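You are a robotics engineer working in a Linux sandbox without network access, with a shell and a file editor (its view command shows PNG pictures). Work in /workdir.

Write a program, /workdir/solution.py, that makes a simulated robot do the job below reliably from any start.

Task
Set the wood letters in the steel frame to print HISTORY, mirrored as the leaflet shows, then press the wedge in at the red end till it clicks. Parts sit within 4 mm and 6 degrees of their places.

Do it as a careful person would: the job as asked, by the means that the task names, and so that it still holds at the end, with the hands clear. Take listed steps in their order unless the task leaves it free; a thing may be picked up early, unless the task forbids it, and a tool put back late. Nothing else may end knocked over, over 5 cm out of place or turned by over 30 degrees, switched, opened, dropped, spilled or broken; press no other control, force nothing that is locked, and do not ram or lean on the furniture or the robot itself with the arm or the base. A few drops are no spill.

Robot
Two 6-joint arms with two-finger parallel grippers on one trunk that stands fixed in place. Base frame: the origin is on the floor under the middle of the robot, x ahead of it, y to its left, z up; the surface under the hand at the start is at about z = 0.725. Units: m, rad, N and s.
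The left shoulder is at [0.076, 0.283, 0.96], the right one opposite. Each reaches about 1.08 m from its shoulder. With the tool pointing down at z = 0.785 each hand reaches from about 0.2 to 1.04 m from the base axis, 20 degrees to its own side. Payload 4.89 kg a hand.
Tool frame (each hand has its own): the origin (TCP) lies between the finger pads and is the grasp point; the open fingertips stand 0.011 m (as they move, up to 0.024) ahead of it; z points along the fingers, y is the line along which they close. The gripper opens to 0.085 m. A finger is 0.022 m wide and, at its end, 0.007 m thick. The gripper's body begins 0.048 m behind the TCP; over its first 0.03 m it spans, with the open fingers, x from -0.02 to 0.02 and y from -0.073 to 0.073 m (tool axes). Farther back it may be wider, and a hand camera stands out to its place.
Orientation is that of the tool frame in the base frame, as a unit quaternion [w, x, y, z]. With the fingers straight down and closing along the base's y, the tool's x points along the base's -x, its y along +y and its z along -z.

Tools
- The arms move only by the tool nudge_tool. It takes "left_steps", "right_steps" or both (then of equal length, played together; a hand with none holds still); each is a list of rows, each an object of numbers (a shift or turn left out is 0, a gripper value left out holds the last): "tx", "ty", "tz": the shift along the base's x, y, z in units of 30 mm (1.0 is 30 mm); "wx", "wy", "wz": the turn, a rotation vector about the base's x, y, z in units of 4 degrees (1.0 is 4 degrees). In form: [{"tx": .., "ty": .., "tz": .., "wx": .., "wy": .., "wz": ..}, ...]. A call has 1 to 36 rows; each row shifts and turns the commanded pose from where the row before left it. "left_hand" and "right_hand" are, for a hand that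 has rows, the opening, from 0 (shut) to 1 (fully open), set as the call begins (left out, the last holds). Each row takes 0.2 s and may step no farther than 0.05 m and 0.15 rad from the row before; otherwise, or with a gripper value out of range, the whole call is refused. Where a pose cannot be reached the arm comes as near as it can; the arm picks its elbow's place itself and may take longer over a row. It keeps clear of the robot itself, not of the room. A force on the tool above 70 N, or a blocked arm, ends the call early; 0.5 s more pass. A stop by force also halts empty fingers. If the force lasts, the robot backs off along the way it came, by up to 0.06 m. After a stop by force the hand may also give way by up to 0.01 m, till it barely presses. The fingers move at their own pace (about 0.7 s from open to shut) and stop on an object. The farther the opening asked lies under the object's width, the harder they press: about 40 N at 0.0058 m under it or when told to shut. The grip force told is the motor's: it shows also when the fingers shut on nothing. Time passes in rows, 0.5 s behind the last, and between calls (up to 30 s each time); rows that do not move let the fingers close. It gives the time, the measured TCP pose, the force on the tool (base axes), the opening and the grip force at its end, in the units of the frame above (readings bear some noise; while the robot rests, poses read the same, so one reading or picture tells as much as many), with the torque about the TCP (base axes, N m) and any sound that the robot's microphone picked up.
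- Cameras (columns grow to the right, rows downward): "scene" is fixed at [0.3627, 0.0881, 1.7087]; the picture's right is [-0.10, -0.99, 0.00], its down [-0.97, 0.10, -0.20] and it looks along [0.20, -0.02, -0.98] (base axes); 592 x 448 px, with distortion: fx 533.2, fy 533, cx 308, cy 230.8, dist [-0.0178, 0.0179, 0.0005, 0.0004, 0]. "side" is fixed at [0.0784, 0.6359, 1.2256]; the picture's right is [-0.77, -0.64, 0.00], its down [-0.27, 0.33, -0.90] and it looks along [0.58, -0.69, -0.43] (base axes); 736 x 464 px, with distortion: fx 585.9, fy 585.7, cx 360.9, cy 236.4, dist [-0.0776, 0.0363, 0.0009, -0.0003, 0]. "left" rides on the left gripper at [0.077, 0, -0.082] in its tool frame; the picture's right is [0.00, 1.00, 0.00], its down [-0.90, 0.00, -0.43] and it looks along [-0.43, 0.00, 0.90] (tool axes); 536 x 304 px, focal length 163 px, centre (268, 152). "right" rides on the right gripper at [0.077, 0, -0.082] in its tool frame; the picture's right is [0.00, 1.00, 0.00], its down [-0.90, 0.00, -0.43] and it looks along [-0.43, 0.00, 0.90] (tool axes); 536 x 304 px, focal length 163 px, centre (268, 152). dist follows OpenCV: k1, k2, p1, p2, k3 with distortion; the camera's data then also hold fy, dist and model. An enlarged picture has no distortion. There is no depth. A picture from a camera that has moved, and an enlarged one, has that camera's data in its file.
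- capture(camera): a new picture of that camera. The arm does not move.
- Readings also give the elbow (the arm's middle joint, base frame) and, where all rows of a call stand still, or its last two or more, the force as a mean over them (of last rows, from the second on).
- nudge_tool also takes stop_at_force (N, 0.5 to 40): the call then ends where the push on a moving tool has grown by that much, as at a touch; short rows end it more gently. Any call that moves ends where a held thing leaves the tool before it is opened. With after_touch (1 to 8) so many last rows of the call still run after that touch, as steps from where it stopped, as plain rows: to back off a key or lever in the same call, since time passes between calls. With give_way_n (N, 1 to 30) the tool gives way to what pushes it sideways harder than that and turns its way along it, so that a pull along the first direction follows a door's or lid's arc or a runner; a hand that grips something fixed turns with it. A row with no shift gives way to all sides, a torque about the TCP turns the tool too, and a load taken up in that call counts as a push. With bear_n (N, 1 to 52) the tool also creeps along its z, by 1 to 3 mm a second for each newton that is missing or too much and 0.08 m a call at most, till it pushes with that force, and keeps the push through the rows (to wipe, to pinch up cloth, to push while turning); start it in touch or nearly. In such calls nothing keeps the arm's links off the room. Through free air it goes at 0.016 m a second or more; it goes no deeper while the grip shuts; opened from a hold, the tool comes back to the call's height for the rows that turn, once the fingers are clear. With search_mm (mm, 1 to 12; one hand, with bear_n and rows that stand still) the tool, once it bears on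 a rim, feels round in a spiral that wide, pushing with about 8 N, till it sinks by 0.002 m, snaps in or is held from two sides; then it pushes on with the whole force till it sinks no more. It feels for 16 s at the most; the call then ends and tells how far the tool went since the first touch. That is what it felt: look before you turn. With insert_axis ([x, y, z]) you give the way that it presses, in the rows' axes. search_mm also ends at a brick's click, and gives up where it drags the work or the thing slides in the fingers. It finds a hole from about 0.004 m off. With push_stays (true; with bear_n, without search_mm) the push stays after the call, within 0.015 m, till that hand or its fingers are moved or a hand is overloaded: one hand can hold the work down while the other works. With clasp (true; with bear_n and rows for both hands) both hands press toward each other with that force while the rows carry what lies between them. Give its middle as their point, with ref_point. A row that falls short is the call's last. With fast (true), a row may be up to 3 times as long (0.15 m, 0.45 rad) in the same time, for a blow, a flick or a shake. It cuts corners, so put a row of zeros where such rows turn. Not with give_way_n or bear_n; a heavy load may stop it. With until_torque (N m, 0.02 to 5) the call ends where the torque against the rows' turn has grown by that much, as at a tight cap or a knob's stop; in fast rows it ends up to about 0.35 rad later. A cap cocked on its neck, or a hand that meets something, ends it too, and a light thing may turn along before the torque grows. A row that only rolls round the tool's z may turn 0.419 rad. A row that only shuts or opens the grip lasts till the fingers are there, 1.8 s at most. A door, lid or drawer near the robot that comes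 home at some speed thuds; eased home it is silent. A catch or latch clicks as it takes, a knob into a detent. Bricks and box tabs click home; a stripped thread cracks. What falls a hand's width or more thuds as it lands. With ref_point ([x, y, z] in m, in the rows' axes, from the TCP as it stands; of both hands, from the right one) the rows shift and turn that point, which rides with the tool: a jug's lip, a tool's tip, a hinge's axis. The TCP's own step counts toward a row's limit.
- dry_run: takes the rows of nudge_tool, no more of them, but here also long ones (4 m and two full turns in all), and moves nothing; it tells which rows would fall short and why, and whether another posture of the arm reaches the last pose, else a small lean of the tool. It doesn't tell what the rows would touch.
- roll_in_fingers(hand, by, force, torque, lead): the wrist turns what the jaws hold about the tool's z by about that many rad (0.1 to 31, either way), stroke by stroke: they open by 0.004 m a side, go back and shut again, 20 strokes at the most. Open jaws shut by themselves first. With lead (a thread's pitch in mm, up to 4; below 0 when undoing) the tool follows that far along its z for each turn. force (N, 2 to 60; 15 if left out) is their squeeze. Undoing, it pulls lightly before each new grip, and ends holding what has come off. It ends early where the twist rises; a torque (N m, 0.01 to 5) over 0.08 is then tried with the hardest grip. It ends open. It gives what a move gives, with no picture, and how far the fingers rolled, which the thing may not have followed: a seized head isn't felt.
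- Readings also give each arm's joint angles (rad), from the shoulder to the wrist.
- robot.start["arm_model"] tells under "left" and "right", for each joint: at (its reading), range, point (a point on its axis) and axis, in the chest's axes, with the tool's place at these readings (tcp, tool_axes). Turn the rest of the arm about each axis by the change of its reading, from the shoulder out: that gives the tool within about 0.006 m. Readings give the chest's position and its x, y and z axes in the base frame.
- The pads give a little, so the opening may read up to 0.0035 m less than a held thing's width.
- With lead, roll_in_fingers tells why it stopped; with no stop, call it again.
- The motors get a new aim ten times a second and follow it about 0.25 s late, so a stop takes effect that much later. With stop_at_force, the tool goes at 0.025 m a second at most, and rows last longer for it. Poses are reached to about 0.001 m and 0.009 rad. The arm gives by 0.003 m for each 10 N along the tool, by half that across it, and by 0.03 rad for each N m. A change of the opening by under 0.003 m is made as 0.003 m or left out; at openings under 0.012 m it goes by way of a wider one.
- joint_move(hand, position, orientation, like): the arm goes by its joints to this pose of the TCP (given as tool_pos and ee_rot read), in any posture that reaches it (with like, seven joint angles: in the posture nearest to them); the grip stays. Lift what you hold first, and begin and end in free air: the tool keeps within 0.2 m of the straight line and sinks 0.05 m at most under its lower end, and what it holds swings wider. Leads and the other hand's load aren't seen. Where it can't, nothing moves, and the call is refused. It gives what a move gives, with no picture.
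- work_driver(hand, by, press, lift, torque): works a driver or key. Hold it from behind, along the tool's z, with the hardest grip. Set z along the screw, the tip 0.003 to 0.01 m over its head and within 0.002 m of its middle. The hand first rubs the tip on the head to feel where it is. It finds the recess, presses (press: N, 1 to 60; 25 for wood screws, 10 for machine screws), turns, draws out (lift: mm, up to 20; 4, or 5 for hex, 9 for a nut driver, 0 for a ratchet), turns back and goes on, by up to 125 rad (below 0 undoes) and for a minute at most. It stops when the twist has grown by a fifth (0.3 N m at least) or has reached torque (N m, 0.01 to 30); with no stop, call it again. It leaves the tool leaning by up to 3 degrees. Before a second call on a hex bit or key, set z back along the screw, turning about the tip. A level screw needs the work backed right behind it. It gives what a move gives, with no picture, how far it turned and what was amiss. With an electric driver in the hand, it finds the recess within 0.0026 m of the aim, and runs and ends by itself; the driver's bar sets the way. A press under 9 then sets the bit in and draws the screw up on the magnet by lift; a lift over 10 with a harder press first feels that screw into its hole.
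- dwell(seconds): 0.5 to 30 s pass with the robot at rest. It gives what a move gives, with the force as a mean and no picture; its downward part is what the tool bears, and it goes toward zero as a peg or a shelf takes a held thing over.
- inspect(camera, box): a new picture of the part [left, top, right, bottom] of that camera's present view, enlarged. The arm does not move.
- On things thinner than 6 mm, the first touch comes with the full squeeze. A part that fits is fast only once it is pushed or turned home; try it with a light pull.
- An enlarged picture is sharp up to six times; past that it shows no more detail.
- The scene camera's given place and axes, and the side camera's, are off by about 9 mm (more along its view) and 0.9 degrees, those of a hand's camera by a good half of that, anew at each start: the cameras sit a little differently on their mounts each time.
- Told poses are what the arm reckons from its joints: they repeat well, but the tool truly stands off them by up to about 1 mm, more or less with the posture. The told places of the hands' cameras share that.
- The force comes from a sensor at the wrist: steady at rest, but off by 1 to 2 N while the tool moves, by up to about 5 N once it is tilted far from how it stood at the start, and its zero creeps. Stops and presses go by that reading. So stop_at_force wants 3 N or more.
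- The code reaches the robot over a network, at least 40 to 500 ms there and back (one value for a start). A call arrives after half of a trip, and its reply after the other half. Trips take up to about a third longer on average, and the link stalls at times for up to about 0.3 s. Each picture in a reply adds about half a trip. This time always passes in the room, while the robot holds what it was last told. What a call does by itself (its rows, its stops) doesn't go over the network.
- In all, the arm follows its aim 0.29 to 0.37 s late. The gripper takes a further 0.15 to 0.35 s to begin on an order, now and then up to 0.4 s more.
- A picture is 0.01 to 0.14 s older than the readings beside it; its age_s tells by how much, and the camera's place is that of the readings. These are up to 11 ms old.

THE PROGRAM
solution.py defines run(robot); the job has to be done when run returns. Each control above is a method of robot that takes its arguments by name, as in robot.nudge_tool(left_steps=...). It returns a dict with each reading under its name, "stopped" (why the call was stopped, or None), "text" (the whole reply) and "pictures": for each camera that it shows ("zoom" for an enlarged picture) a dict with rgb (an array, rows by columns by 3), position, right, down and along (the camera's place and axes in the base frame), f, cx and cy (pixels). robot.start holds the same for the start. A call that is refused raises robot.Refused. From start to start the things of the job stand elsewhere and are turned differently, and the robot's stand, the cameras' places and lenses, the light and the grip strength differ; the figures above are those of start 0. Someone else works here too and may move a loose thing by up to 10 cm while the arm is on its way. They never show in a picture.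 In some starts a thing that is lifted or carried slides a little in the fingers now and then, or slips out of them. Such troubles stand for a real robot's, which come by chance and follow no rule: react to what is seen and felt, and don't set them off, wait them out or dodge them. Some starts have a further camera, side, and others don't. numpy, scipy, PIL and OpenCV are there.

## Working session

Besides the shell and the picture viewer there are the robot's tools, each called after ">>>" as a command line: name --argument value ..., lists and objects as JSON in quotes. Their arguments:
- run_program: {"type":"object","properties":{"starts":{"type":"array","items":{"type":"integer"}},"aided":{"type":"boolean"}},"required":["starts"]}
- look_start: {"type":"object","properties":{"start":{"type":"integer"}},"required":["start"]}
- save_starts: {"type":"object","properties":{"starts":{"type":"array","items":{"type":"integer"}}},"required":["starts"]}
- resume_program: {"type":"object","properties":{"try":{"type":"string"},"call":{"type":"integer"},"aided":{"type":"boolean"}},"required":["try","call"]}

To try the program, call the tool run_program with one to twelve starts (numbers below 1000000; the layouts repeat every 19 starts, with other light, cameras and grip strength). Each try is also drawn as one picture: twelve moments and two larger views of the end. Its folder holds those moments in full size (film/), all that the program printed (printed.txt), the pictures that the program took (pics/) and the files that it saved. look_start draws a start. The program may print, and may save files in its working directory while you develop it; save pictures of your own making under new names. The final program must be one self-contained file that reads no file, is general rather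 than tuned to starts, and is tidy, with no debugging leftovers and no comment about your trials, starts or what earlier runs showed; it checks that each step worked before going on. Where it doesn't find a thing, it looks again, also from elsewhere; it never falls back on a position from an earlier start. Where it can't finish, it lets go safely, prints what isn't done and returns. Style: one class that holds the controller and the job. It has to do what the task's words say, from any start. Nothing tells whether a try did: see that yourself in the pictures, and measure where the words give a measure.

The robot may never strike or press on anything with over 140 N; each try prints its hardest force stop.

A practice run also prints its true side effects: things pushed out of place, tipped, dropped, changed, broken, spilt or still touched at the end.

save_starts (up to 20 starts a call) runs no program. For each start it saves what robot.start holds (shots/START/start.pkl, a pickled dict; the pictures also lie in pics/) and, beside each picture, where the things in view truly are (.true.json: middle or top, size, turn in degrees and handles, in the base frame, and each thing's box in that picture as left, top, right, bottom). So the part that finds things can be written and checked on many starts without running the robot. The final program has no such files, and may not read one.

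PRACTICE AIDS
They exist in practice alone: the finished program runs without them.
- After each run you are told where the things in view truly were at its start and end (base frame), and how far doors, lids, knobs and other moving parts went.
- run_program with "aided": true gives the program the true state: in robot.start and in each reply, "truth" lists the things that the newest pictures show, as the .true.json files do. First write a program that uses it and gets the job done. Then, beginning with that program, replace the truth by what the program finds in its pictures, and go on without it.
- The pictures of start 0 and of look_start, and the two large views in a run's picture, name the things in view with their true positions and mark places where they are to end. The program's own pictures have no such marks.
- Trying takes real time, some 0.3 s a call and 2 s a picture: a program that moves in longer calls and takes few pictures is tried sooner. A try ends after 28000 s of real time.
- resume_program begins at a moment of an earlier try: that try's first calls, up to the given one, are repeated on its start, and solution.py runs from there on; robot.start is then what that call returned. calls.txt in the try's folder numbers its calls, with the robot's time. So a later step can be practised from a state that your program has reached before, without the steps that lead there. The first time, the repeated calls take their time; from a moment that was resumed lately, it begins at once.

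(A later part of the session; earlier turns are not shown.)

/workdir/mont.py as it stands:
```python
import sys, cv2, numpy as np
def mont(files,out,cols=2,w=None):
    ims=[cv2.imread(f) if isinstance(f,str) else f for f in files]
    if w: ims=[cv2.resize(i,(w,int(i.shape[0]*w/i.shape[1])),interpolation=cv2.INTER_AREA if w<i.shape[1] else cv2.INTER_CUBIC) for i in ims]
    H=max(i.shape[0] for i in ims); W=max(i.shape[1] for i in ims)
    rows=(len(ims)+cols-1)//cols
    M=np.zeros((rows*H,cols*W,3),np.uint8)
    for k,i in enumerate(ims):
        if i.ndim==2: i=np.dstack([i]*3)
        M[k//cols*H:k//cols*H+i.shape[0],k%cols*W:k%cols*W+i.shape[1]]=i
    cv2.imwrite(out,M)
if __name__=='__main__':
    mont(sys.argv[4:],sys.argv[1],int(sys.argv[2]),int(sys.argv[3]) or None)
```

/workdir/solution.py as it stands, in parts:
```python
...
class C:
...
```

```bash
cd /workdir; cut -c1-170 runs/005_start12/printed.txt | head -62; grep -n "0.72\]" runs/005_start12/printed.txt | cut -c1-100; head -8 runs/005_start12/calls.txt | cut -c1-200; ls runs/005_start12/pics | wc -l; python3 - <<'E'
import pickle
from mont import mont
P=pickle.load(open('runs/005_start12/pics.pkl','rb'))
mont([p['rgb'][:,:,::-1] for p in P[:15]],'/tmp/a.png',3)
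mont([p['rgb'][:,:,::-1] for p in P[15:39]],'/tmp/b.png',3)
mont([p['rgb'][:,:,::-1] for p in P[39:]],'/tmp/c.png',3)
E
```

```text
move right 6 [ 0.45 -0.45  1.  ] err [-0.3  0.4  0. ] [ 0.11 -0.11  0.  ] None 2.0 [-0.5, 0.3, 0.2] 0.0851 [] 1.4
time: 2.0
left_tool_pos: [0.6842, 0.2728, 1.0546]
left_ee_rot: [-0.001, 0.0, 1.0, 0.0]
left_ft_force: [0.8, 0.1, 0.1]
left_wrist_torque: [-0.03, 0.12, 0.0]
left_width: 0.0851
left_gripper_force: 0.1
left_joint angles: [0.021, 0.337, 0.0, 1.4, 1.735, 1.571, 0.021]
left_elbow: [0.2001, 0.4099, 1.3611]
right_tool_pos: [0.4497, -0.4496, 1.0]
right_ee_rot: [0.001, 0.0, 1.0, 0.001]
right_ft_force: [-0.5, 0.3, 0.2]
right_wrist_torque: [-0.02, -0.07, 0.0]
right_width: 0.0851
right_gripper_force: 0.1
right_joint angles: [-0.428, -0.244, 0.0, 2.154, 1.911, 1.569, -0.426]
right_elbow: [-0.0308, -0.371, 1.3721]
right joints allow a turn about the tool's z of: [3.491, -2.618]
chest position: [-0.0001, -0.0001, 0.9599]
chest axes: [[1.0, -0.0001, 0.0001], [0.0001, 1.0, 0.0], [-0.0001, 0.0, 1.0]]
move left 10 [ 0.548 -0.003  0.82 ] err [-0.5 -0.1 -0.2] [0.11 0.   0.  ] None 4.7 [0.9, 0.6, 0.7] 0.0851 [] 1.9
    [0.5476, -0.0028, 0.8198] [-0.001, 0.0, 1.0, 0.0] [0.504, 0.579, 0.0, 1.696, 2.274, 1.571, 0.506]
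move left 7 [ 0.548 -0.003  0.82 ] err [ 0.1  0.5 -0.3] [0.1  0.05 0.16] None 8.1 [0.5, 1.0, 0.2] 0.0851 [] 1.4
    [0.5481, -0.0025, 0.8197] [0.0, -0.423, 0.906, 0.001] [0.504, 0.581, 0.0, 1.695, 2.272, 1.571, 1.377]
move left 7 [ 0.548 -0.003  0.82 ] err [ 0.2 -0.4 -0.4] [ 0.34 -0.13  0.14] None 11.5 [0.9, 0.4, 0.3] 0.0851 [] 1.4
    [0.5482, -0.0035, 0.8197] [-0.003, 0.766, -0.642, -0.001] [0.508, 0.581, 0.0, 1.691, 2.271, 1.576, 2.255]
move left 7 [ 0.548 -0.003  0.82 ] err [ 1.4  1.6 -0.5] [-0.55  0.15 -3.35] None 14.9 [0.9, -0.7, 0.4] 0.0851 [] 1.5
    [0.5493, -0.0015, 0.8193] [0.005, 0.958, -0.288, 0.0] [0.499, 0.579, 0.0, 1.698, 2.279, 1.562, 3.056]
move left 8 [ 0.548 -0.003  0.84 ] err [-0.2 -0.2  0.1] [ 0.2  -0.48 -0.08] None 18.4 [1.4, 1.3, 0.6] 0.0851 [] 1.7
    [0.5476, -0.0035, 0.8402] [-0.126, 0.697, -0.696, -0.12] [0.614, 0.656, 0.0, 1.477, 1.932, 1.861, 2.217]
move left 12 [ 0.548 -0.003  0.82 ] err [ 0.2 -0.8  0.6] [ 0.21 -0.15  0.15] None 22.9 [1.3, 1.2, 0.7] 0.0851 [] 2.2
    [0.5481, -0.0036, 0.8203] [0.175, -0.002, 0.985, 0.002] [0.579, 0.559, 0.0, 1.892, 2.747, 1.765, 0.555]
move left 7 [ 0.548 -0.003  0.82 ] err [ 0.   0.6 -0.3] [-0.06  0.41 -0.05] None 26.2 [0.8, -0.3, 0.0] 0.0851 [] 1.5
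    [0.5479, -0.0027, 0.8198] [-0.002, 0.423, 0.906, -0.002] [0.503, 0.579, 0.0, 1.693, 2.269, 1.566, -0.368]
move left 7 [ 0.548 -0.003  0.82 ] err [-0.4  0.4  0. ] [ 0.05 -0.41 -0.23] None 29.6 [0.5, 0.1, 0.1] 0.0851 [] 1.5
    [0.5476, -0.0025, 0.82] [0.002, 0.766, 0.643, 0.003] [0.506, 0.578, 0.0, 1.702, 2.285, 1.576, -1.239]
move left 3 [ 0.548 -0.003  0.86 ] err [ 0.1 -0.1  0.5] [-0.04  0.08 -0.51] None 32.1 [0.9, -1.0, -0.7] 0.0851 [] 0.8
    [0.5483, -0.003, 0.8601] [0.122, 0.7, 0.693, -0.125] [0.38, 0.469, 0.0, 1.841, 2.44, 1.244, -1.18]
move left 4 [ 0.548 -0.103  0.79 ] err [-0.7 -0.4 -0.1] [ 0.16 -0.32  0.16] None 35.1 [0.7, 0.3, 0.4] 0.0851 [] 1.0
move left 12 [ 0.548 -0.103  0.79 ] err [-0.4 -0.3 -0.5] [ 0.   -0.11  0.34] None 39.5 [0.4, 0.5, 0.1] 0.0851 [] 1.9
move left 12 [ 0.548 -0.103  0.79 ] err [-0.4 -0.3 -0.5] [-0.08 -0.08  0.16] None 43.9 [0.7, -0.4, 0.0] 0.0851 [] 1.8
move left 6 [0.548 0.097 0.79 ] err [-0.2  0.7  0.5] [-0.16 -0.16 -0.08] None 47.1 [0.8, -0.2, 0.6] 0.0851 [] 1.3
move left 12 [0.548 0.097 0.79 ] err [-0.1  0.2  0.7] [ 0.11  0.   -0.23] None 51.4 [0.8, 0.2, 0.3] 0.0851 [] 2.0
move left 12 [0.548 0.097 0.79 ] err [0.5 0.1 0.1] [-0.08  0.08 -0.16] None 55.8 [1.3, 0.3, 0.6] 0.0851 [] 2.1
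move left 4 [0.634 0.106 0.803] err [-0.4 -0.1  0.3] [ 0.2  -0.11 -0.16] None 58.7 [0.3, 0.4, 0.5] 0.0851 [] 1.0
move left 9 [0.6521 0.106  0.8115] err [0.6 0.8 0.1] [-0.02  0.04  0.11] None 62.5 [0.9, 2.4, 0.7] 0.0851 [] 1.6
move left 9 [0.634 0.106 0.803] err [-0.6 -1.4  0.7] [ 0.06 -0.1   0.26] None 66.2 [1.0, 0.7, 0.4] 0.0851 [] 1.7
move left 15 [0.593 0.244 0.803] err [0.2 1.  0.5] [-0.26  0.02  0.1 ] None 71.2 [0.6, -0.1, -0.1] 0.0851 [] 2.6
move left 9 [0.6111 0.244  0.8115] err [-0.2  0.  -0.2] [ 0.02  0.04 -0.11] None 75.1 [0.5, 2.2, 1.2] 0.0851 [] 1.9
move left 9 [0.593 0.244 0.803] err [-0.1 -0.5 -0.5] [0.36 0.07 0.  ] None 78.8 [1.3, 0.4, 0.4] 0.0851 [] 1.8
move left 15 [0.511 0.244 0.803] err [-0.5 -0.8 -0.6] [ 0.14 -0.21 -0.16] None 84.0 [0.6, 0.9, 0.6] 0.0851 [] 2.6
move left 9 [0.5291 0.244  0.8115] err [ 0.2  0.7 -0.4] [-0.45  0.4  -0.1 ] None 87.8 [0.7, 2.2, 0.8] 0.0851 [] 1.9
move left 9 [0.511 0.244 0.803] err [-0.7 -0.6  0.6] [ 0.03  0.41 -0.1 ] None 91.6 [0.9, -0.1, 0.5] 0.0851 [] 2.1
move left 15 [0.514 0.177 0.803] err [-0.1  0.8 -0.2] [ 0.2  -0.11 -0.1 ] None 96.6 [0.5, 0.7, 0.6] 0.0851 [] 2.6
move left 9 [0.5321 0.177  0.8115] err [-1.   0.1  1.2] [-0.02 -0.07  0.11] None 100.4 [0.9, 1.6, 0.5] 0.0851 [] 1.8
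move left 9 [0.514 0.177 0.803] err [ 0.5 -0.6 -1.3] [-0.04 -0.16  0.1 ] None 104.2 [1.2, 0.0, 0.9] 0.0851 [] 1.8
move left 15 [ 0.476 -0.159  0.803] err [-0.6 -0.3  0.5] [-0.26  0.02 -0.16] None 109.1 [0.5, 0.3, 1.5] 0.0851 [] 2.6
move left 9 [ 0.4941 -0.159   0.8115] err [-0.  -0.1  0.1] [-0.31  0.29 -0.19] None 113.0 [1.0, 2.2, 1.0] 0.0851 [] 1.9
move left 9 [ 0.476 -0.159  0.803] err [-0.9 -0.4  0.8] [0.24 0.27 0.26] None 116.8 [0.5, 0.3, 0.7] 0.0851 [] 1.8
move left 15 [ 0.546 -0.257  0.801] err [-0.1  0.3 -0.9] [ 0.21  0.14 -0.1 ] None 121.7 [0.3, 0.7, 0.8] 0.0851 [] 2.7
move left 9 [ 0.5641 -0.257   0.8095] err [-0.1 -0.3  1. ] [ 0.05 -0.07 -0.22] None 125.5 [1.3, 1.7, 1.2] 0.0851 [] 2.1
72:move left 21 [0.42 0.1  0.72] err [ 0.5  0.  15.6] [-0.23  0.23 -0.34] stopped in row 15 (left ha
95:move left 21 [0.42 0.1  0.72] err [ 0.1 -0.3 25.4] [ 0.   -0.23  0.23] stopped in row 10 (left ha
98:move left 20 [0.42 0.1  0.72] err [ 0.1 -0.3 27. ] [-0.11  0.23 -0.11] stopped in row 9 (left han
101:move left 20 [0.42 0.1  0.72] err [ 0.1 -0.1 28.6] [ 0.11 -0.34 -0.11] stopped in row 8 (left ha
104:move left 20 [0.42 0.1  0.72] err [-0.3  0.1 28.7] [-0.11  0.23  0.46] stopped in row 8 (left ha
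1 2.0 s nudge_tool
2 4.7 s nudge_tool
3 5.8 s dwell
4 6.0 s inspect
5 8.1 s nudge_tool
6 9.3 s dwell
7 9.4 s inspect
8 11.5 s nudge_tool
96
```

View /tmp/a.png

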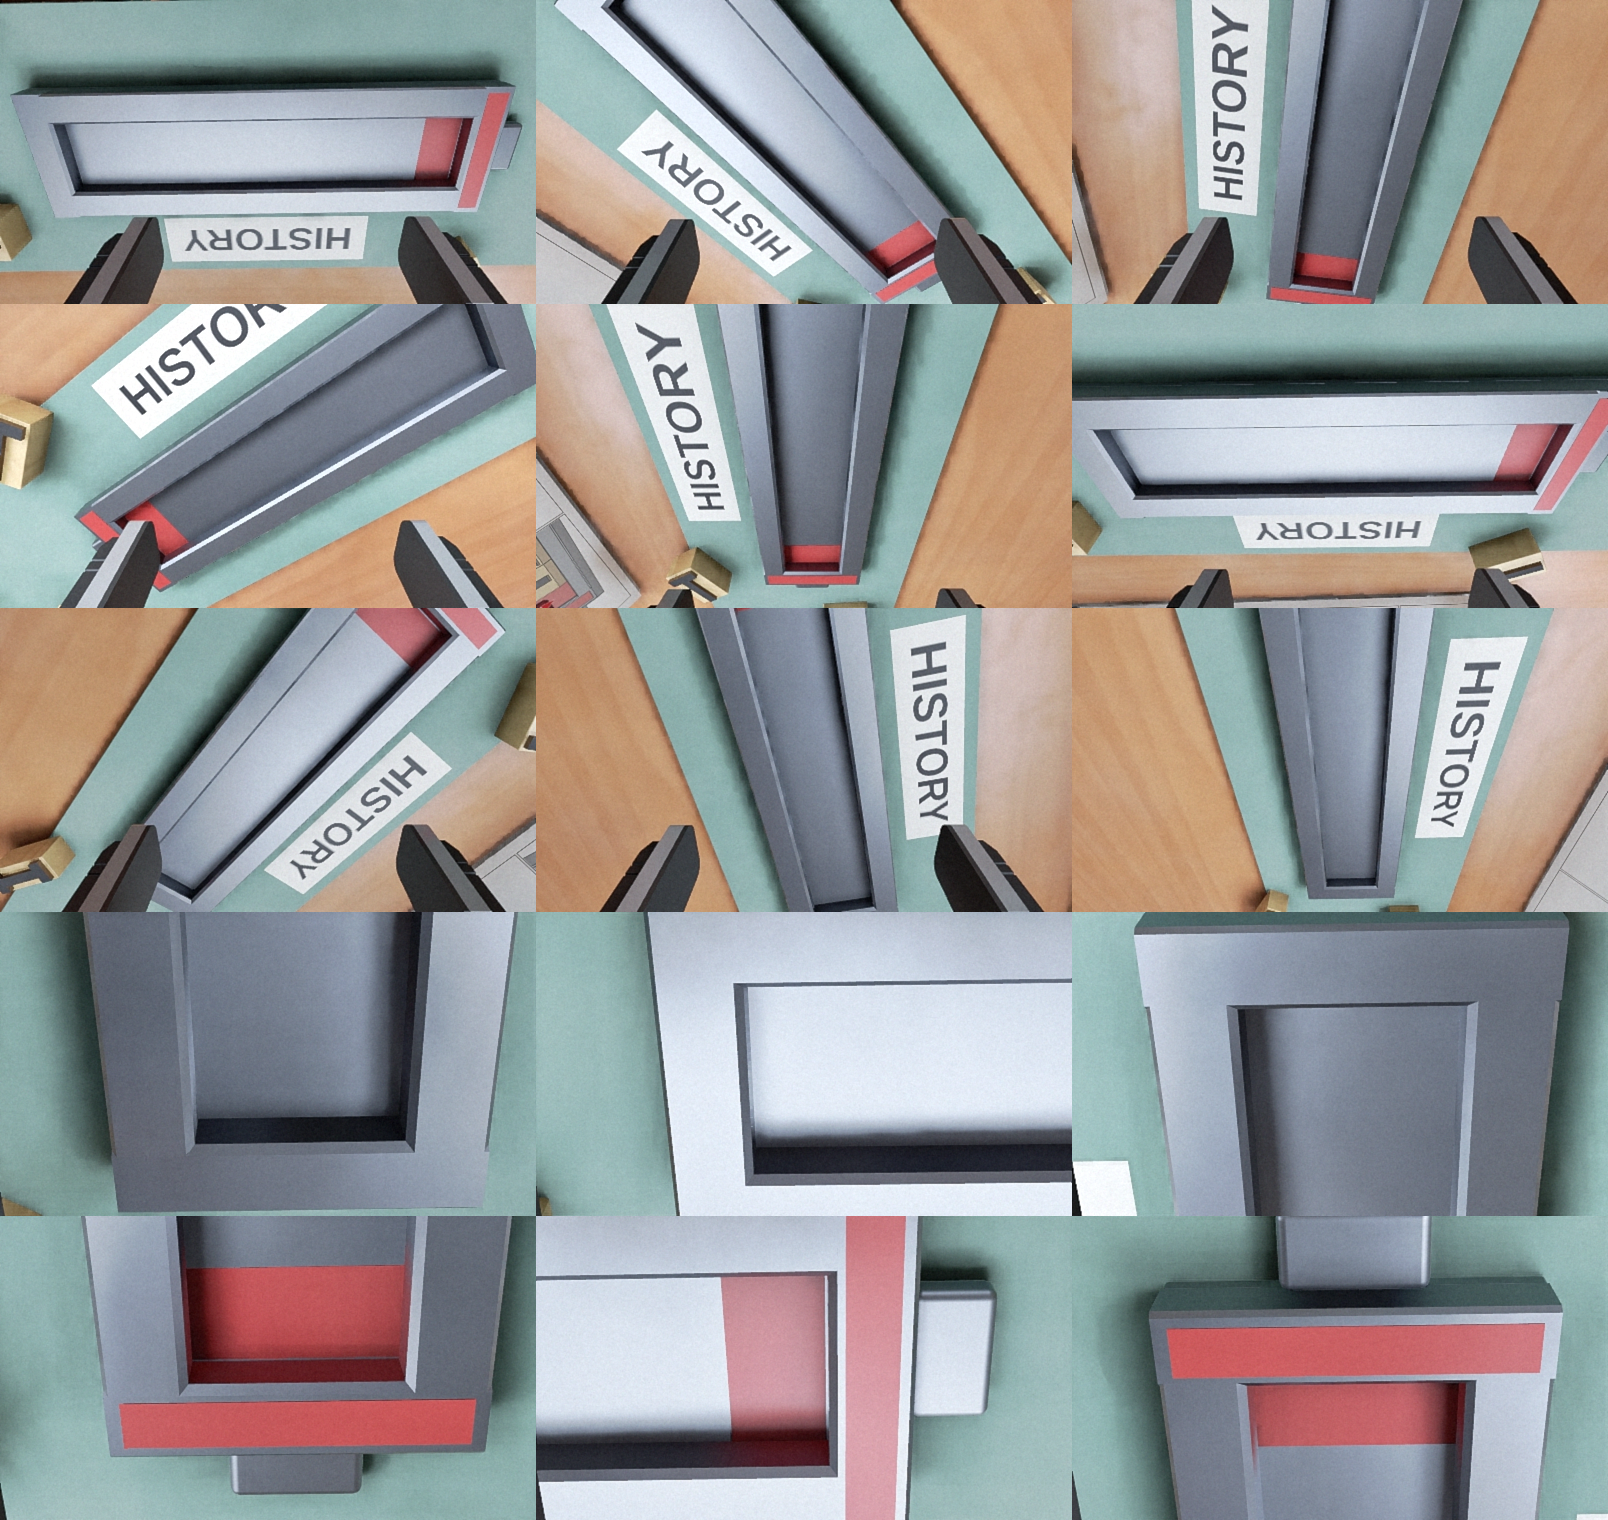

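```bash
cd /workdir; python3 - <<'E'
import pickle
from mont import mont
P=pickle.load(open('runs/005_start12/pics.pkl','rb'))
mont([p['rgb'][:,110:430,::-1] for p in P[15:39]],'/tmp/b.png',6,290)
mont([p['rgb'][:,:,::-1] for p in [P[39],P[41],P[43]]],'/tmp/c.png',3)
E
```

```text
(no output)
```

View /tmp/b.png

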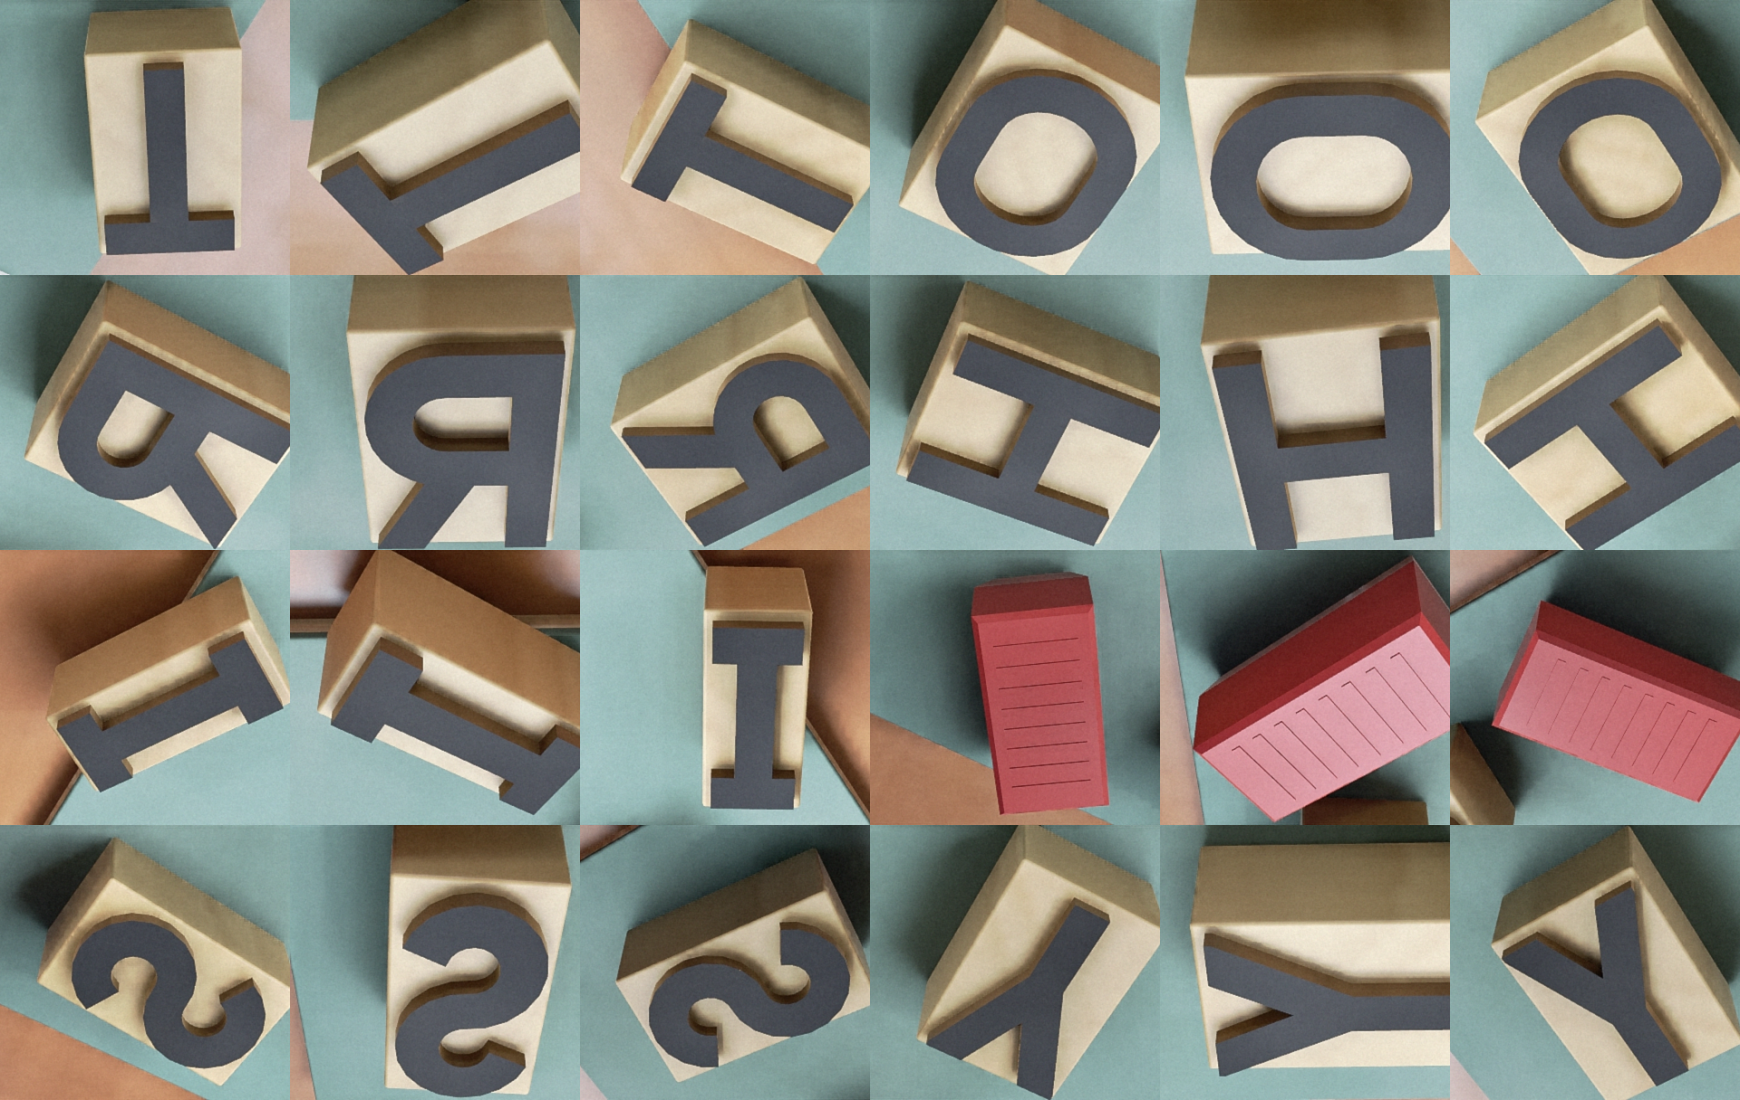

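View /tmp/c.png

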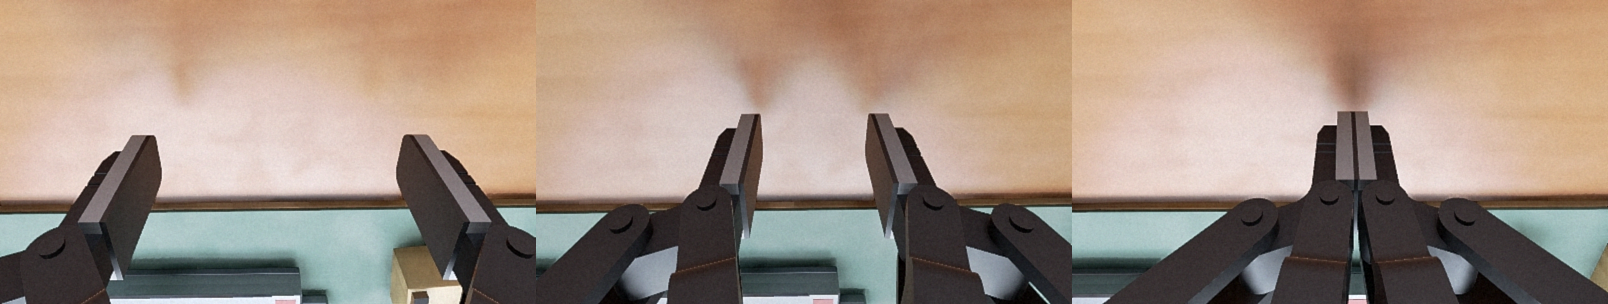

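```bash
cd /workdir
cat > meas.py <<'E'
import pickle, cv2, numpy as np
from scipy.spatial.transform import Rotation as Ro
from scipy.optimize import least_squares
P=pickle.load(open('runs/005_start12/pics.pkl','rb'))
def cam(p,c):
    R=np.c_[p['right'],p['down'],p['along']]
    u,_,vt=np.linalg.svd(R); R=u@vt
    return R@Ro.from_rotvec(c[3:]).as_matrix(), p['position']+R@c[:3]
def back(p,c,uv,z):
    R,t=cam(p,c); d=np.c_[(uv[:,0]-p['cx'])/p['f'],(uv[:,1]-p['cy'])/p['f'],np.ones(len(uv))]@R.T
    return t+d*((z-t[2])/d[:,2])[:,None]
def proj(p,c,X):
    R,t=cam(p,c); d=(X-t)@R
    return np.stack([p['cx']+p['f']*d[...,0]/d[...,2],p['cy']+p['f']*d[...,1]/d[...,2]],-1)
def mask(p):
    im=cv2.GaussianBlur(p['rgb'].astype(np.float32),(0,0),0.8)
    m=((im[...,1]<115)&(im[...,2]>im[...,0]*0.88)&(im[...,1]<im[...,0]*1.2)).astype(np.uint8)
    m=cv2.morphologyEx(m,cv2.MORPH_OPEN,np.ones((5,5)))
    n,l,st,ce=cv2.connectedComponentsWithStats(m)
    k=1+np.argmax(st[1:,4]-30*np.linalg.norm(ce[1:]-[268,152],axis=1))
    return l==k
names=['t','o','r','h','i','w','s','y']
def mom(p,c,uv):
    X=back(p,c,uv,0.754); R,t=cam(p,c); w=((X-t)@R[:,2])**3/p['f']**2/(t[2]-0.754)
    A=w.sum(); m=(X[:,:2]*w[:,None]).sum(0)/A; d=X[:,:2]-m; C=(d*w[:,None]).T@d/A
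    return np.r_[m*1000, np.sqrt(A)*500, C[0,0]*1e6/10, C[1,1]*1e6/10, C[0,1]*1e6/5]
if __name__=='__main__':
    D={}
    for k,n in enumerate(names):
        if n=='w': continue
        D[n]=[]
        for p in P[15+3*k:18+3*k]:
            m=mask(p)
            if m[0].any() or m[-1].any(): print('cut',n); continue
            y,x=np.nonzero(m); D[n].append((p,np.c_[x,y].astype(float)))
    def res(c):
        r=[]
        for n,v in D.items():
            M=np.array([mom(p,c,uv) for p,uv in v]); r.append((M-M.mean(0)).ravel())
        return np.concatenate(r)
    s=least_squares(res,np.zeros(6),x_scale=1e-3,loss='soft_l1',f_scale=0.3); c=s.x
    print(c, np.abs(res(c)).mean())
    for n,v in D.items(): print(n,np.round([mom(p,c,uv) for p,uv in v],2).tolist())
    np.save('c12.npy',c)
E
python3 meas.py
```

```text
cut h
cut h
[-0.00406017 -0.00082493  0.00083669 -0.0020757   0.00115906 -0.00089789] 0.039533281807675624
t [[635.75, 102.88, 9.23, 4.94, 9.21, -9.04], [635.82, 102.91, 9.15, 4.88, 9.17, -8.97], [635.76, 102.95, 9.13, 4.86, 9.1, -8.87]]
o [[592.23, 244.18, 11.89, 9.05, 11.23, -0.08], [592.1, 244.09, 11.86, 8.99, 11.15, -0.12], [592.22, 244.1, 11.88, 9.07, 11.22, -0.11]]
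r [[509.02, 245.31, 12.35, 10.41, 6.54, 0.15], [509.05, 245.21, 12.38, 10.52, 6.54, 0.02], [508.97, 245.05, 12.36, 10.43, 6.53, 0.07]]
h [[513.44, 176.97, 11.9, 8.76, 10.9, -0.51]]
i [[475.52, -158.55, 9.18, 4.63, 10.7, 11.48], [475.73, -158.57, 9.23, 4.67, 10.77, 11.55], [475.48, -158.36, 9.22, 4.62, 10.64, 11.44]]
s [[600.2, -251.72, 10.11, 10.97, 3.03, -3.11], [599.8, -251.44, 10.15, 10.94, 3.01, -3.03], [600.02, -251.68, 10.2, 10.92, 3.05, -3.05]]
y [[600.9, -186.76, 9.42, 2.65, 9.77, -0.28], [601.08, -186.87, 9.45, 2.63, 9.75, -0.28], [601.15, -186.74, 9.49, 2.66, 9.8, -0.26]]
```

```bash
cd /workdir; cat > meas2.py <<'E'
from meas import *
from mont import mont
c=np.load('c12.npy')
T={'t':(0.634,0.106,-148),'o':(0.593,0.244,1),'r':(0.511,0.244,91),'h':(0.514,0.177,-83),'i':(0.476,-0.159,149),'w':(0.546,-0.257,36),'s':(0.6,-0.252,-94),'y':(0.601,-0.184,-179)}
def rect(p,x,y,yaw,z,xr,yr,s,grid=2):
    u=np.arange(xr[0]*s,xr[1]*s+1)/s/1000; v=np.arange(yr[1]*s,yr[0]*s-1,-1)/s/1000
    U,V=np.meshgrid(u,v); a=np.radians(yaw)
    X=np.dstack([x+U*np.cos(a)-V*np.sin(a),y+U*np.sin(a)+V*np.cos(a),np.full_like(U,z)])
    uv=proj(p,c,X).astype(np.float32)
    im=cv2.remap(p['rgb'][:,:,::-1],uv[...,0],uv[...,1],cv2.INTER_CUBIC)
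    if grid:
        o=im.copy()
        for g in range(xr[0],xr[1]+1):
            if g%grid==0: cv2.line(o,(int((g-xr[0])*s),0),(int((g-xr[0])*s),9999),(0,255,255) if g%10==0 else (255,255,255),1)
        for g in range(yr[0],yr[1]+1):
            if g%grid==0: cv2.line(o,(0,int((yr[1]-g)*s)),(9999,int((yr[1]-g)*s)),(0,255,255) if g%10==0 else (255,255,255),1)
        im=cv2.addWeighted(im,0.7,o,0.3,0)
    return im
if __name__=='__main__':
  ims=[]
  for k,n in enumerate(names):
    p=P[15+3*k+(1 if n=='h' else 0)]
    ims.append(rect(p,*T[n],0.754 if n!='w' else 0.751,(-20,20),(-22,22),10))
    if n=='w': continue
    m=mask(p).astype(np.uint8)
    cs,_=cv2.findContours(m,cv2.RETR_LIST,cv2.CHAIN_APPROX_NONE)
    a=np.radians(T[n][2]); out=[]
    for cc in cs:
        X=back(p,c,cc[:,0].astype(float),0.754)[:,:2]-T[n][:2]
        X=X@np.array([[np.cos(a),-np.sin(a)],[np.sin(a),np.cos(a)]])*1000
        out.append(X)
    A=np.vstack(out); mid=(A.max(0)+A.min(0))/2
    print(n,'mid',mid.round(2),'size',(A.max(0)-A.min(0)).round(2))
    for X in out: print('  ',np.round(cv2.approxPolyDP((X-mid).astype(np.float32)[:,None],0.3,True)[:,0].astype(float),1).tolist())
  mont(ims,'/tmp/a.png',4)
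E
python3 meas2.py
```

```text
t mid [ 0.12 -0.96] size [22.86 35.98]
   [[3.2, -17.9], [3.2, 11.1], [4.7, 11.6], [11.1, 11.6], [11.3, 17.8], [-11.1, 17.8], [-11.3, 11.5], [-3.6, 11.4], [-3.3, 11.0], [-2.9, -17.9]]
o mid [-0.76  0.19] size [30.83 35.62]
   [[-3.8, 10.9], [1.1, 11.5], [3.8, 10.9], [6.6, 9.1], [8.8, 5.8], [9.0, -3.9], [8.6, -6.3], [6.9, -9.0], [3.4, -11.0], [-0.7, -11.5], [-2.7, -11.2], [-6.1, -9.6], [-7.9, -7.9], [-8.6, -6.5], [-9.1, -2.4], [-8.8, 6.0], [-7.0, 8.9]]
   [[-8.2, 15.8], [-12.0, 12.7], [-13.6, 10.7], [-15.0, 7.7], [-15.4, -3.9], [-14.6, -8.4], [-11.7, -13.0], [-8.2, -15.8], [-1.9, -17.7], [2.0, -17.8], [5.4, -17.0], [8.9, -15.2], [11.3, -13.5], [13.4, -10.9], [14.9, -7.6], [15.4, -4.0], [15.4, 3.7], [14.7, 8.0], [14.0, 9.6], [11.1, 13.6], [8.4, 15.6], [5.9, 16.8], [2.2, 17.7], [-1.7, 17.8], [-4.7, 17.2]]
r mid [-0.02  0.69] size [26.87 35.84]
   [[7.1, 11.3], [6.9, 2.5], [6.5, 1.9], [-3.7, 2.1], [-5.4, 3.1], [-6.7, 5.1], [-7.1, 6.8], [-6.2, 9.4], [-4.3, 11.1], [-1.8, 11.5]]
   [[13.0, 17.9], [-5.1, 17.5], [-8.9, 15.6], [-11.5, 12.9], [-13.0, 9.9], [-13.4, 7.7], [-12.9, 3.2], [-9.9, -1.3], [-5.4, -4.2], [-12.8, -16.9], [-12.5, -17.8], [-6.4, -17.9], [-5.8, -17.5], [1.4, -5.1], [2.8, -4.4], [6.4, -4.4], [7.1, -4.9], [7.3, -17.8], [12.3, -17.8], [13.4, -17.3]]
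h mid [ 0.04 -0.71] size [28.88 35.95]
   [[-14.4, -17.8], [-8.0, -17.9], [-7.9, -5.4], [-7.6, -3.2], [7.3, -3.1], [7.9, -3.5], [8.1, -17.7], [14.3, -17.8], [14.3, 17.4], [9.9, 18.0], [8.1, 17.8], [8.1, 4.3], [7.7, 3.2], [-7.8, 3.1], [-8.0, 3.5], [-8.0, 17.6], [-14.3, 17.7]]
i mid [ 0.64 -0.14] size [14.88 35.79]
   [[6.9, -17.7], [7.4, -17.0], [7.4, -11.8], [6.6, -11.4], [3.7, -11.5], [3.1, -10.8], [3.1, 7.8], [3.4, 11.4], [7.0, 11.6], [7.4, 12.3], [7.3, 17.4], [6.3, 17.8], [-7.0, 17.8], [-7.4, 11.9], [-6.7, 11.5], [-3.7, 11.6], [-3.1, 10.7], [-3.1, -8.9], [-3.4, -11.4], [-6.9, -11.5], [-7.4, -12.5], [-7.4, -17.6]]
s mid [-0.26  0.16] size [20.75 35.71]
   [[-1.8, -17.7], [0.2, -17.9], [4.3, -16.9], [6.5, -15.5], [8.8, -12.8], [9.5, -11.0], [9.2, -10.5], [4.5, -8.3], [3.0, -10.3], [1.4, -11.3], [-1.4, -11.3], [-2.8, -10.4], [-3.7, -9.0], [-4.0, -7.4], [-3.1, -4.7], [-1.6, -3.5], [3.2, -2.6], [7.1, -0.2], [9.8, 3.8], [10.4, 6.7], [9.9, 10.5], [7.5, 14.4], [4.2, 16.8], [-0.2, 17.9], [-3.8, 17.1], [-5.6, 16.1], [-8.6, 13.2], [-9.7, 10.8], [-9.3, 10.3], [-4.4, 8.2], [-2.2, 10.8], [-1.0, 11.3], [1.1, 11.3], [2.9, 10.2], [3.8, 8.6], [3.8, 6.2], [2.9, 4.4], [1.1, 3.3], [-2.9, 2.8], [-6.4, 0.8], [-8.1, -0.8], [-10.1, -5.2], [-10.3, -8.4], [-9.0, -12.4], [-6.0, -15.8]]
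y mid [ 0.1  -0.58] size [24.74 35.83]
   [[2.5, -17.9], [3.3, -17.2], [3.3, -2.5], [12.4, 17.1], [11.8, 17.9], [5.6, 17.5], [1.9, 9.2], [0.1, 6.1], [-0.8, 7.0], [-5.8, 17.7], [-11.8, 17.8], [-12.4, 17.5], [-3.2, -2.2], [-3.0, -17.2], [-2.6, -17.9]]
```

View /tmp/a.png

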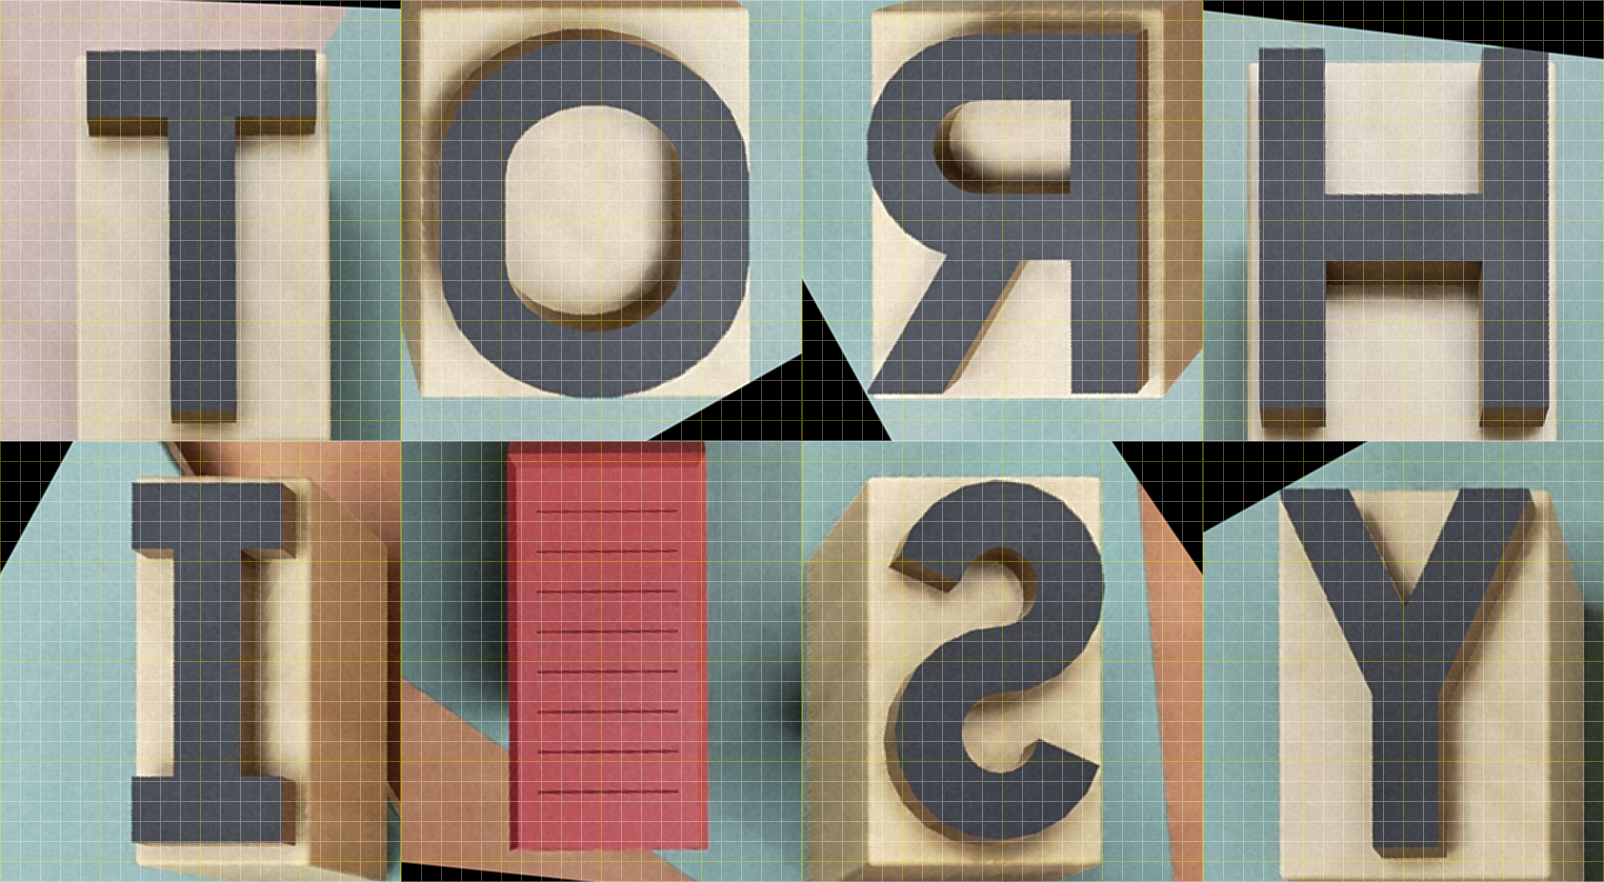

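```bash
cd /workdir; cat > meas3.py <<'E'
from meas2 import *
F=(0.548,-0.003,-89)
ims=[rect(P[9],*F,0.745,(80,140),(-40,40),9),rect(P[11],*F,0.745,(80,140),(-40,40),9),rect(P[12],*F,0.745,(-140,-80),(-40,40),9),
 rect(P[9],*F,0.735,(80,140),(-40,40),9),rect(P[14],*F,0.745,(-140,-80),(-40,40),9),rect(P[12],*F,0.735,(-140,-80),(-40,40),9)]
mont(ims,'/tmp/a.png',3)
E
python3 meas3.py
```

```text
(no output)
```

View /tmp/a.png

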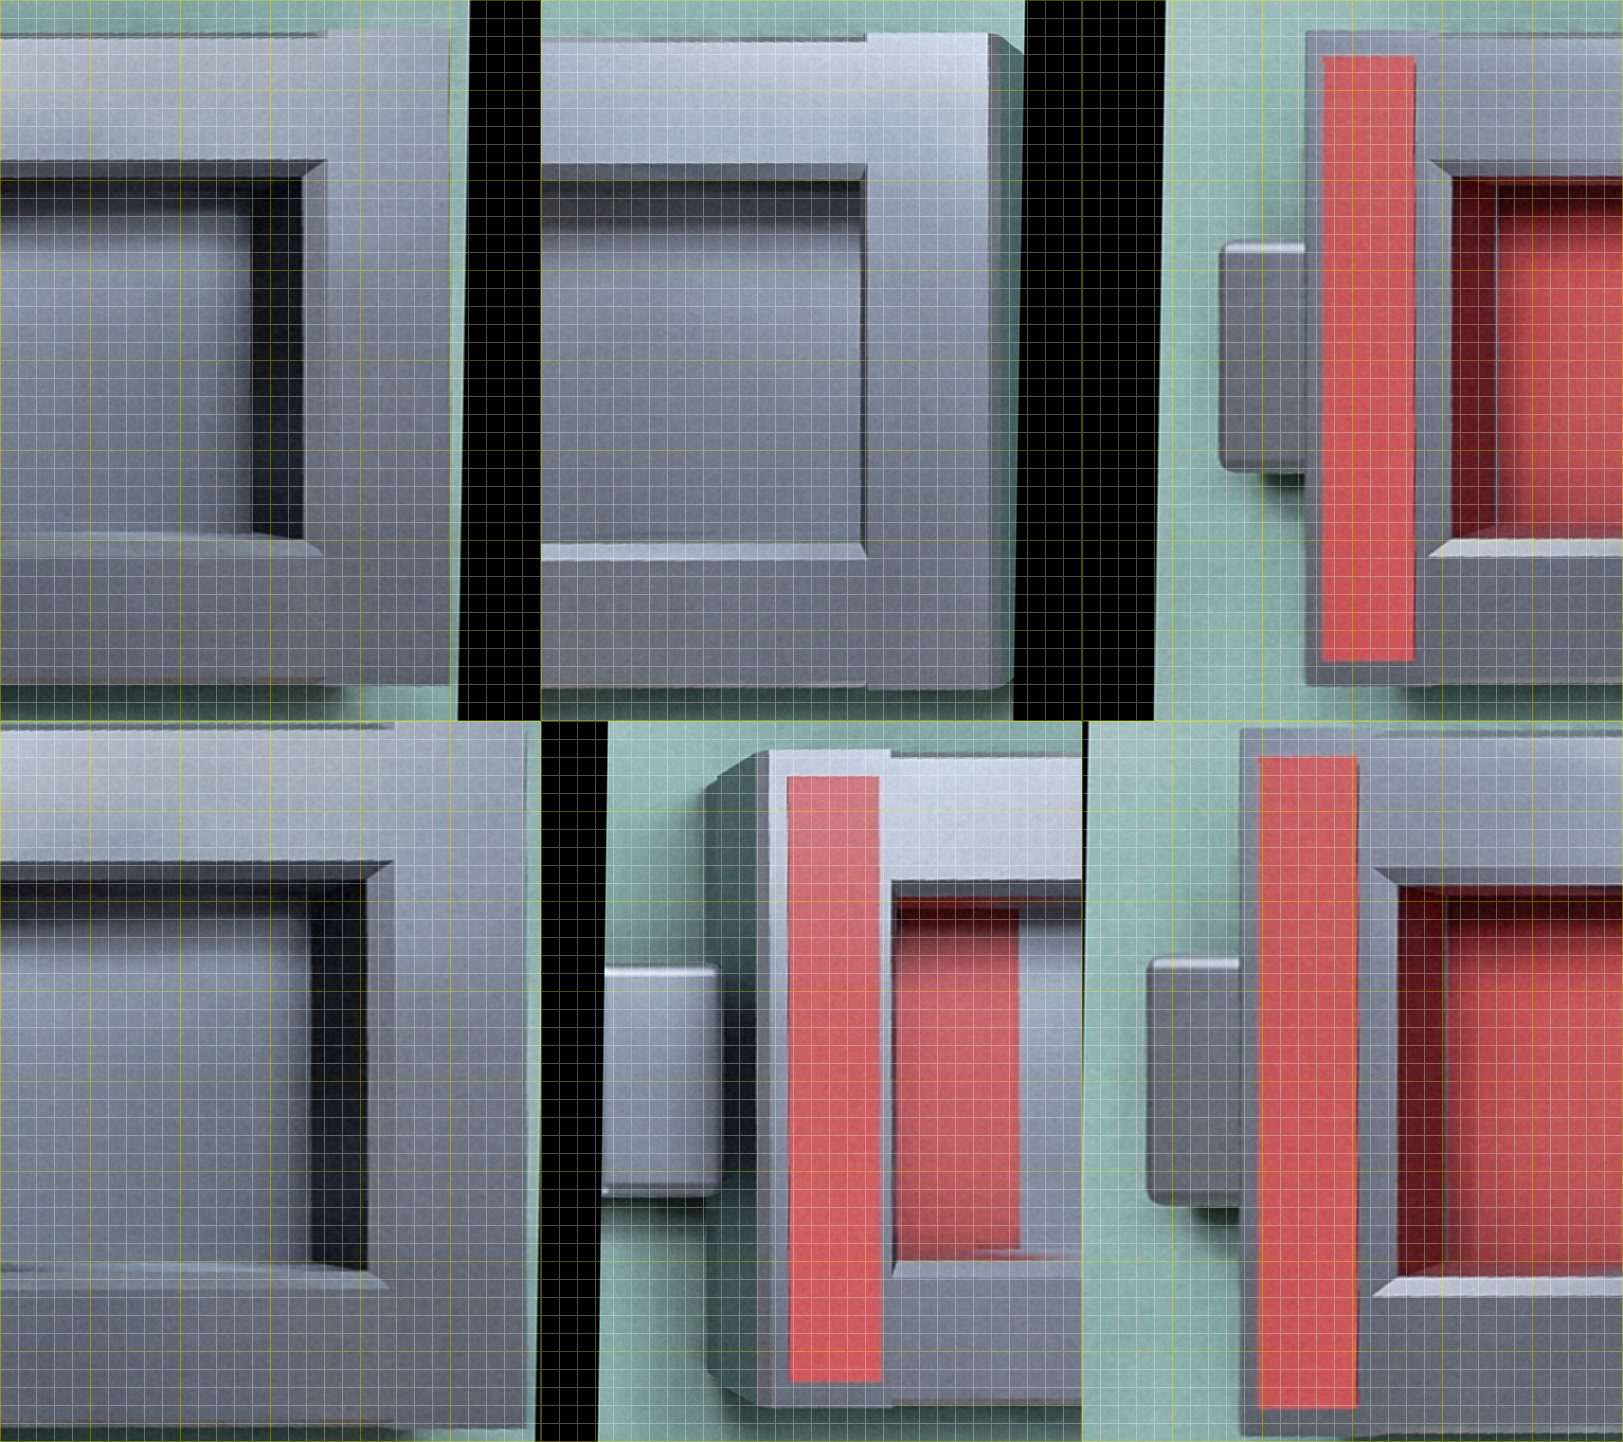

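```bash
cd /workdir
cat > col.py <<'E'
import pickle, json, cv2, numpy as np
from mont import mont
ims=[]
for s in range(19):
    d=pickle.load(open(f'shots/{s}/start.pkl','rb'))
    for c in ['left','right']:
        im=d['pictures'][c]['rgb'][:170,:,::-1]
        ims.append(im[:,:330] if c=='left' else im[:,206:])
mont(ims[:35],'/tmp/a.png',5)
E
python3 col.py
```

```text
(no output)
```

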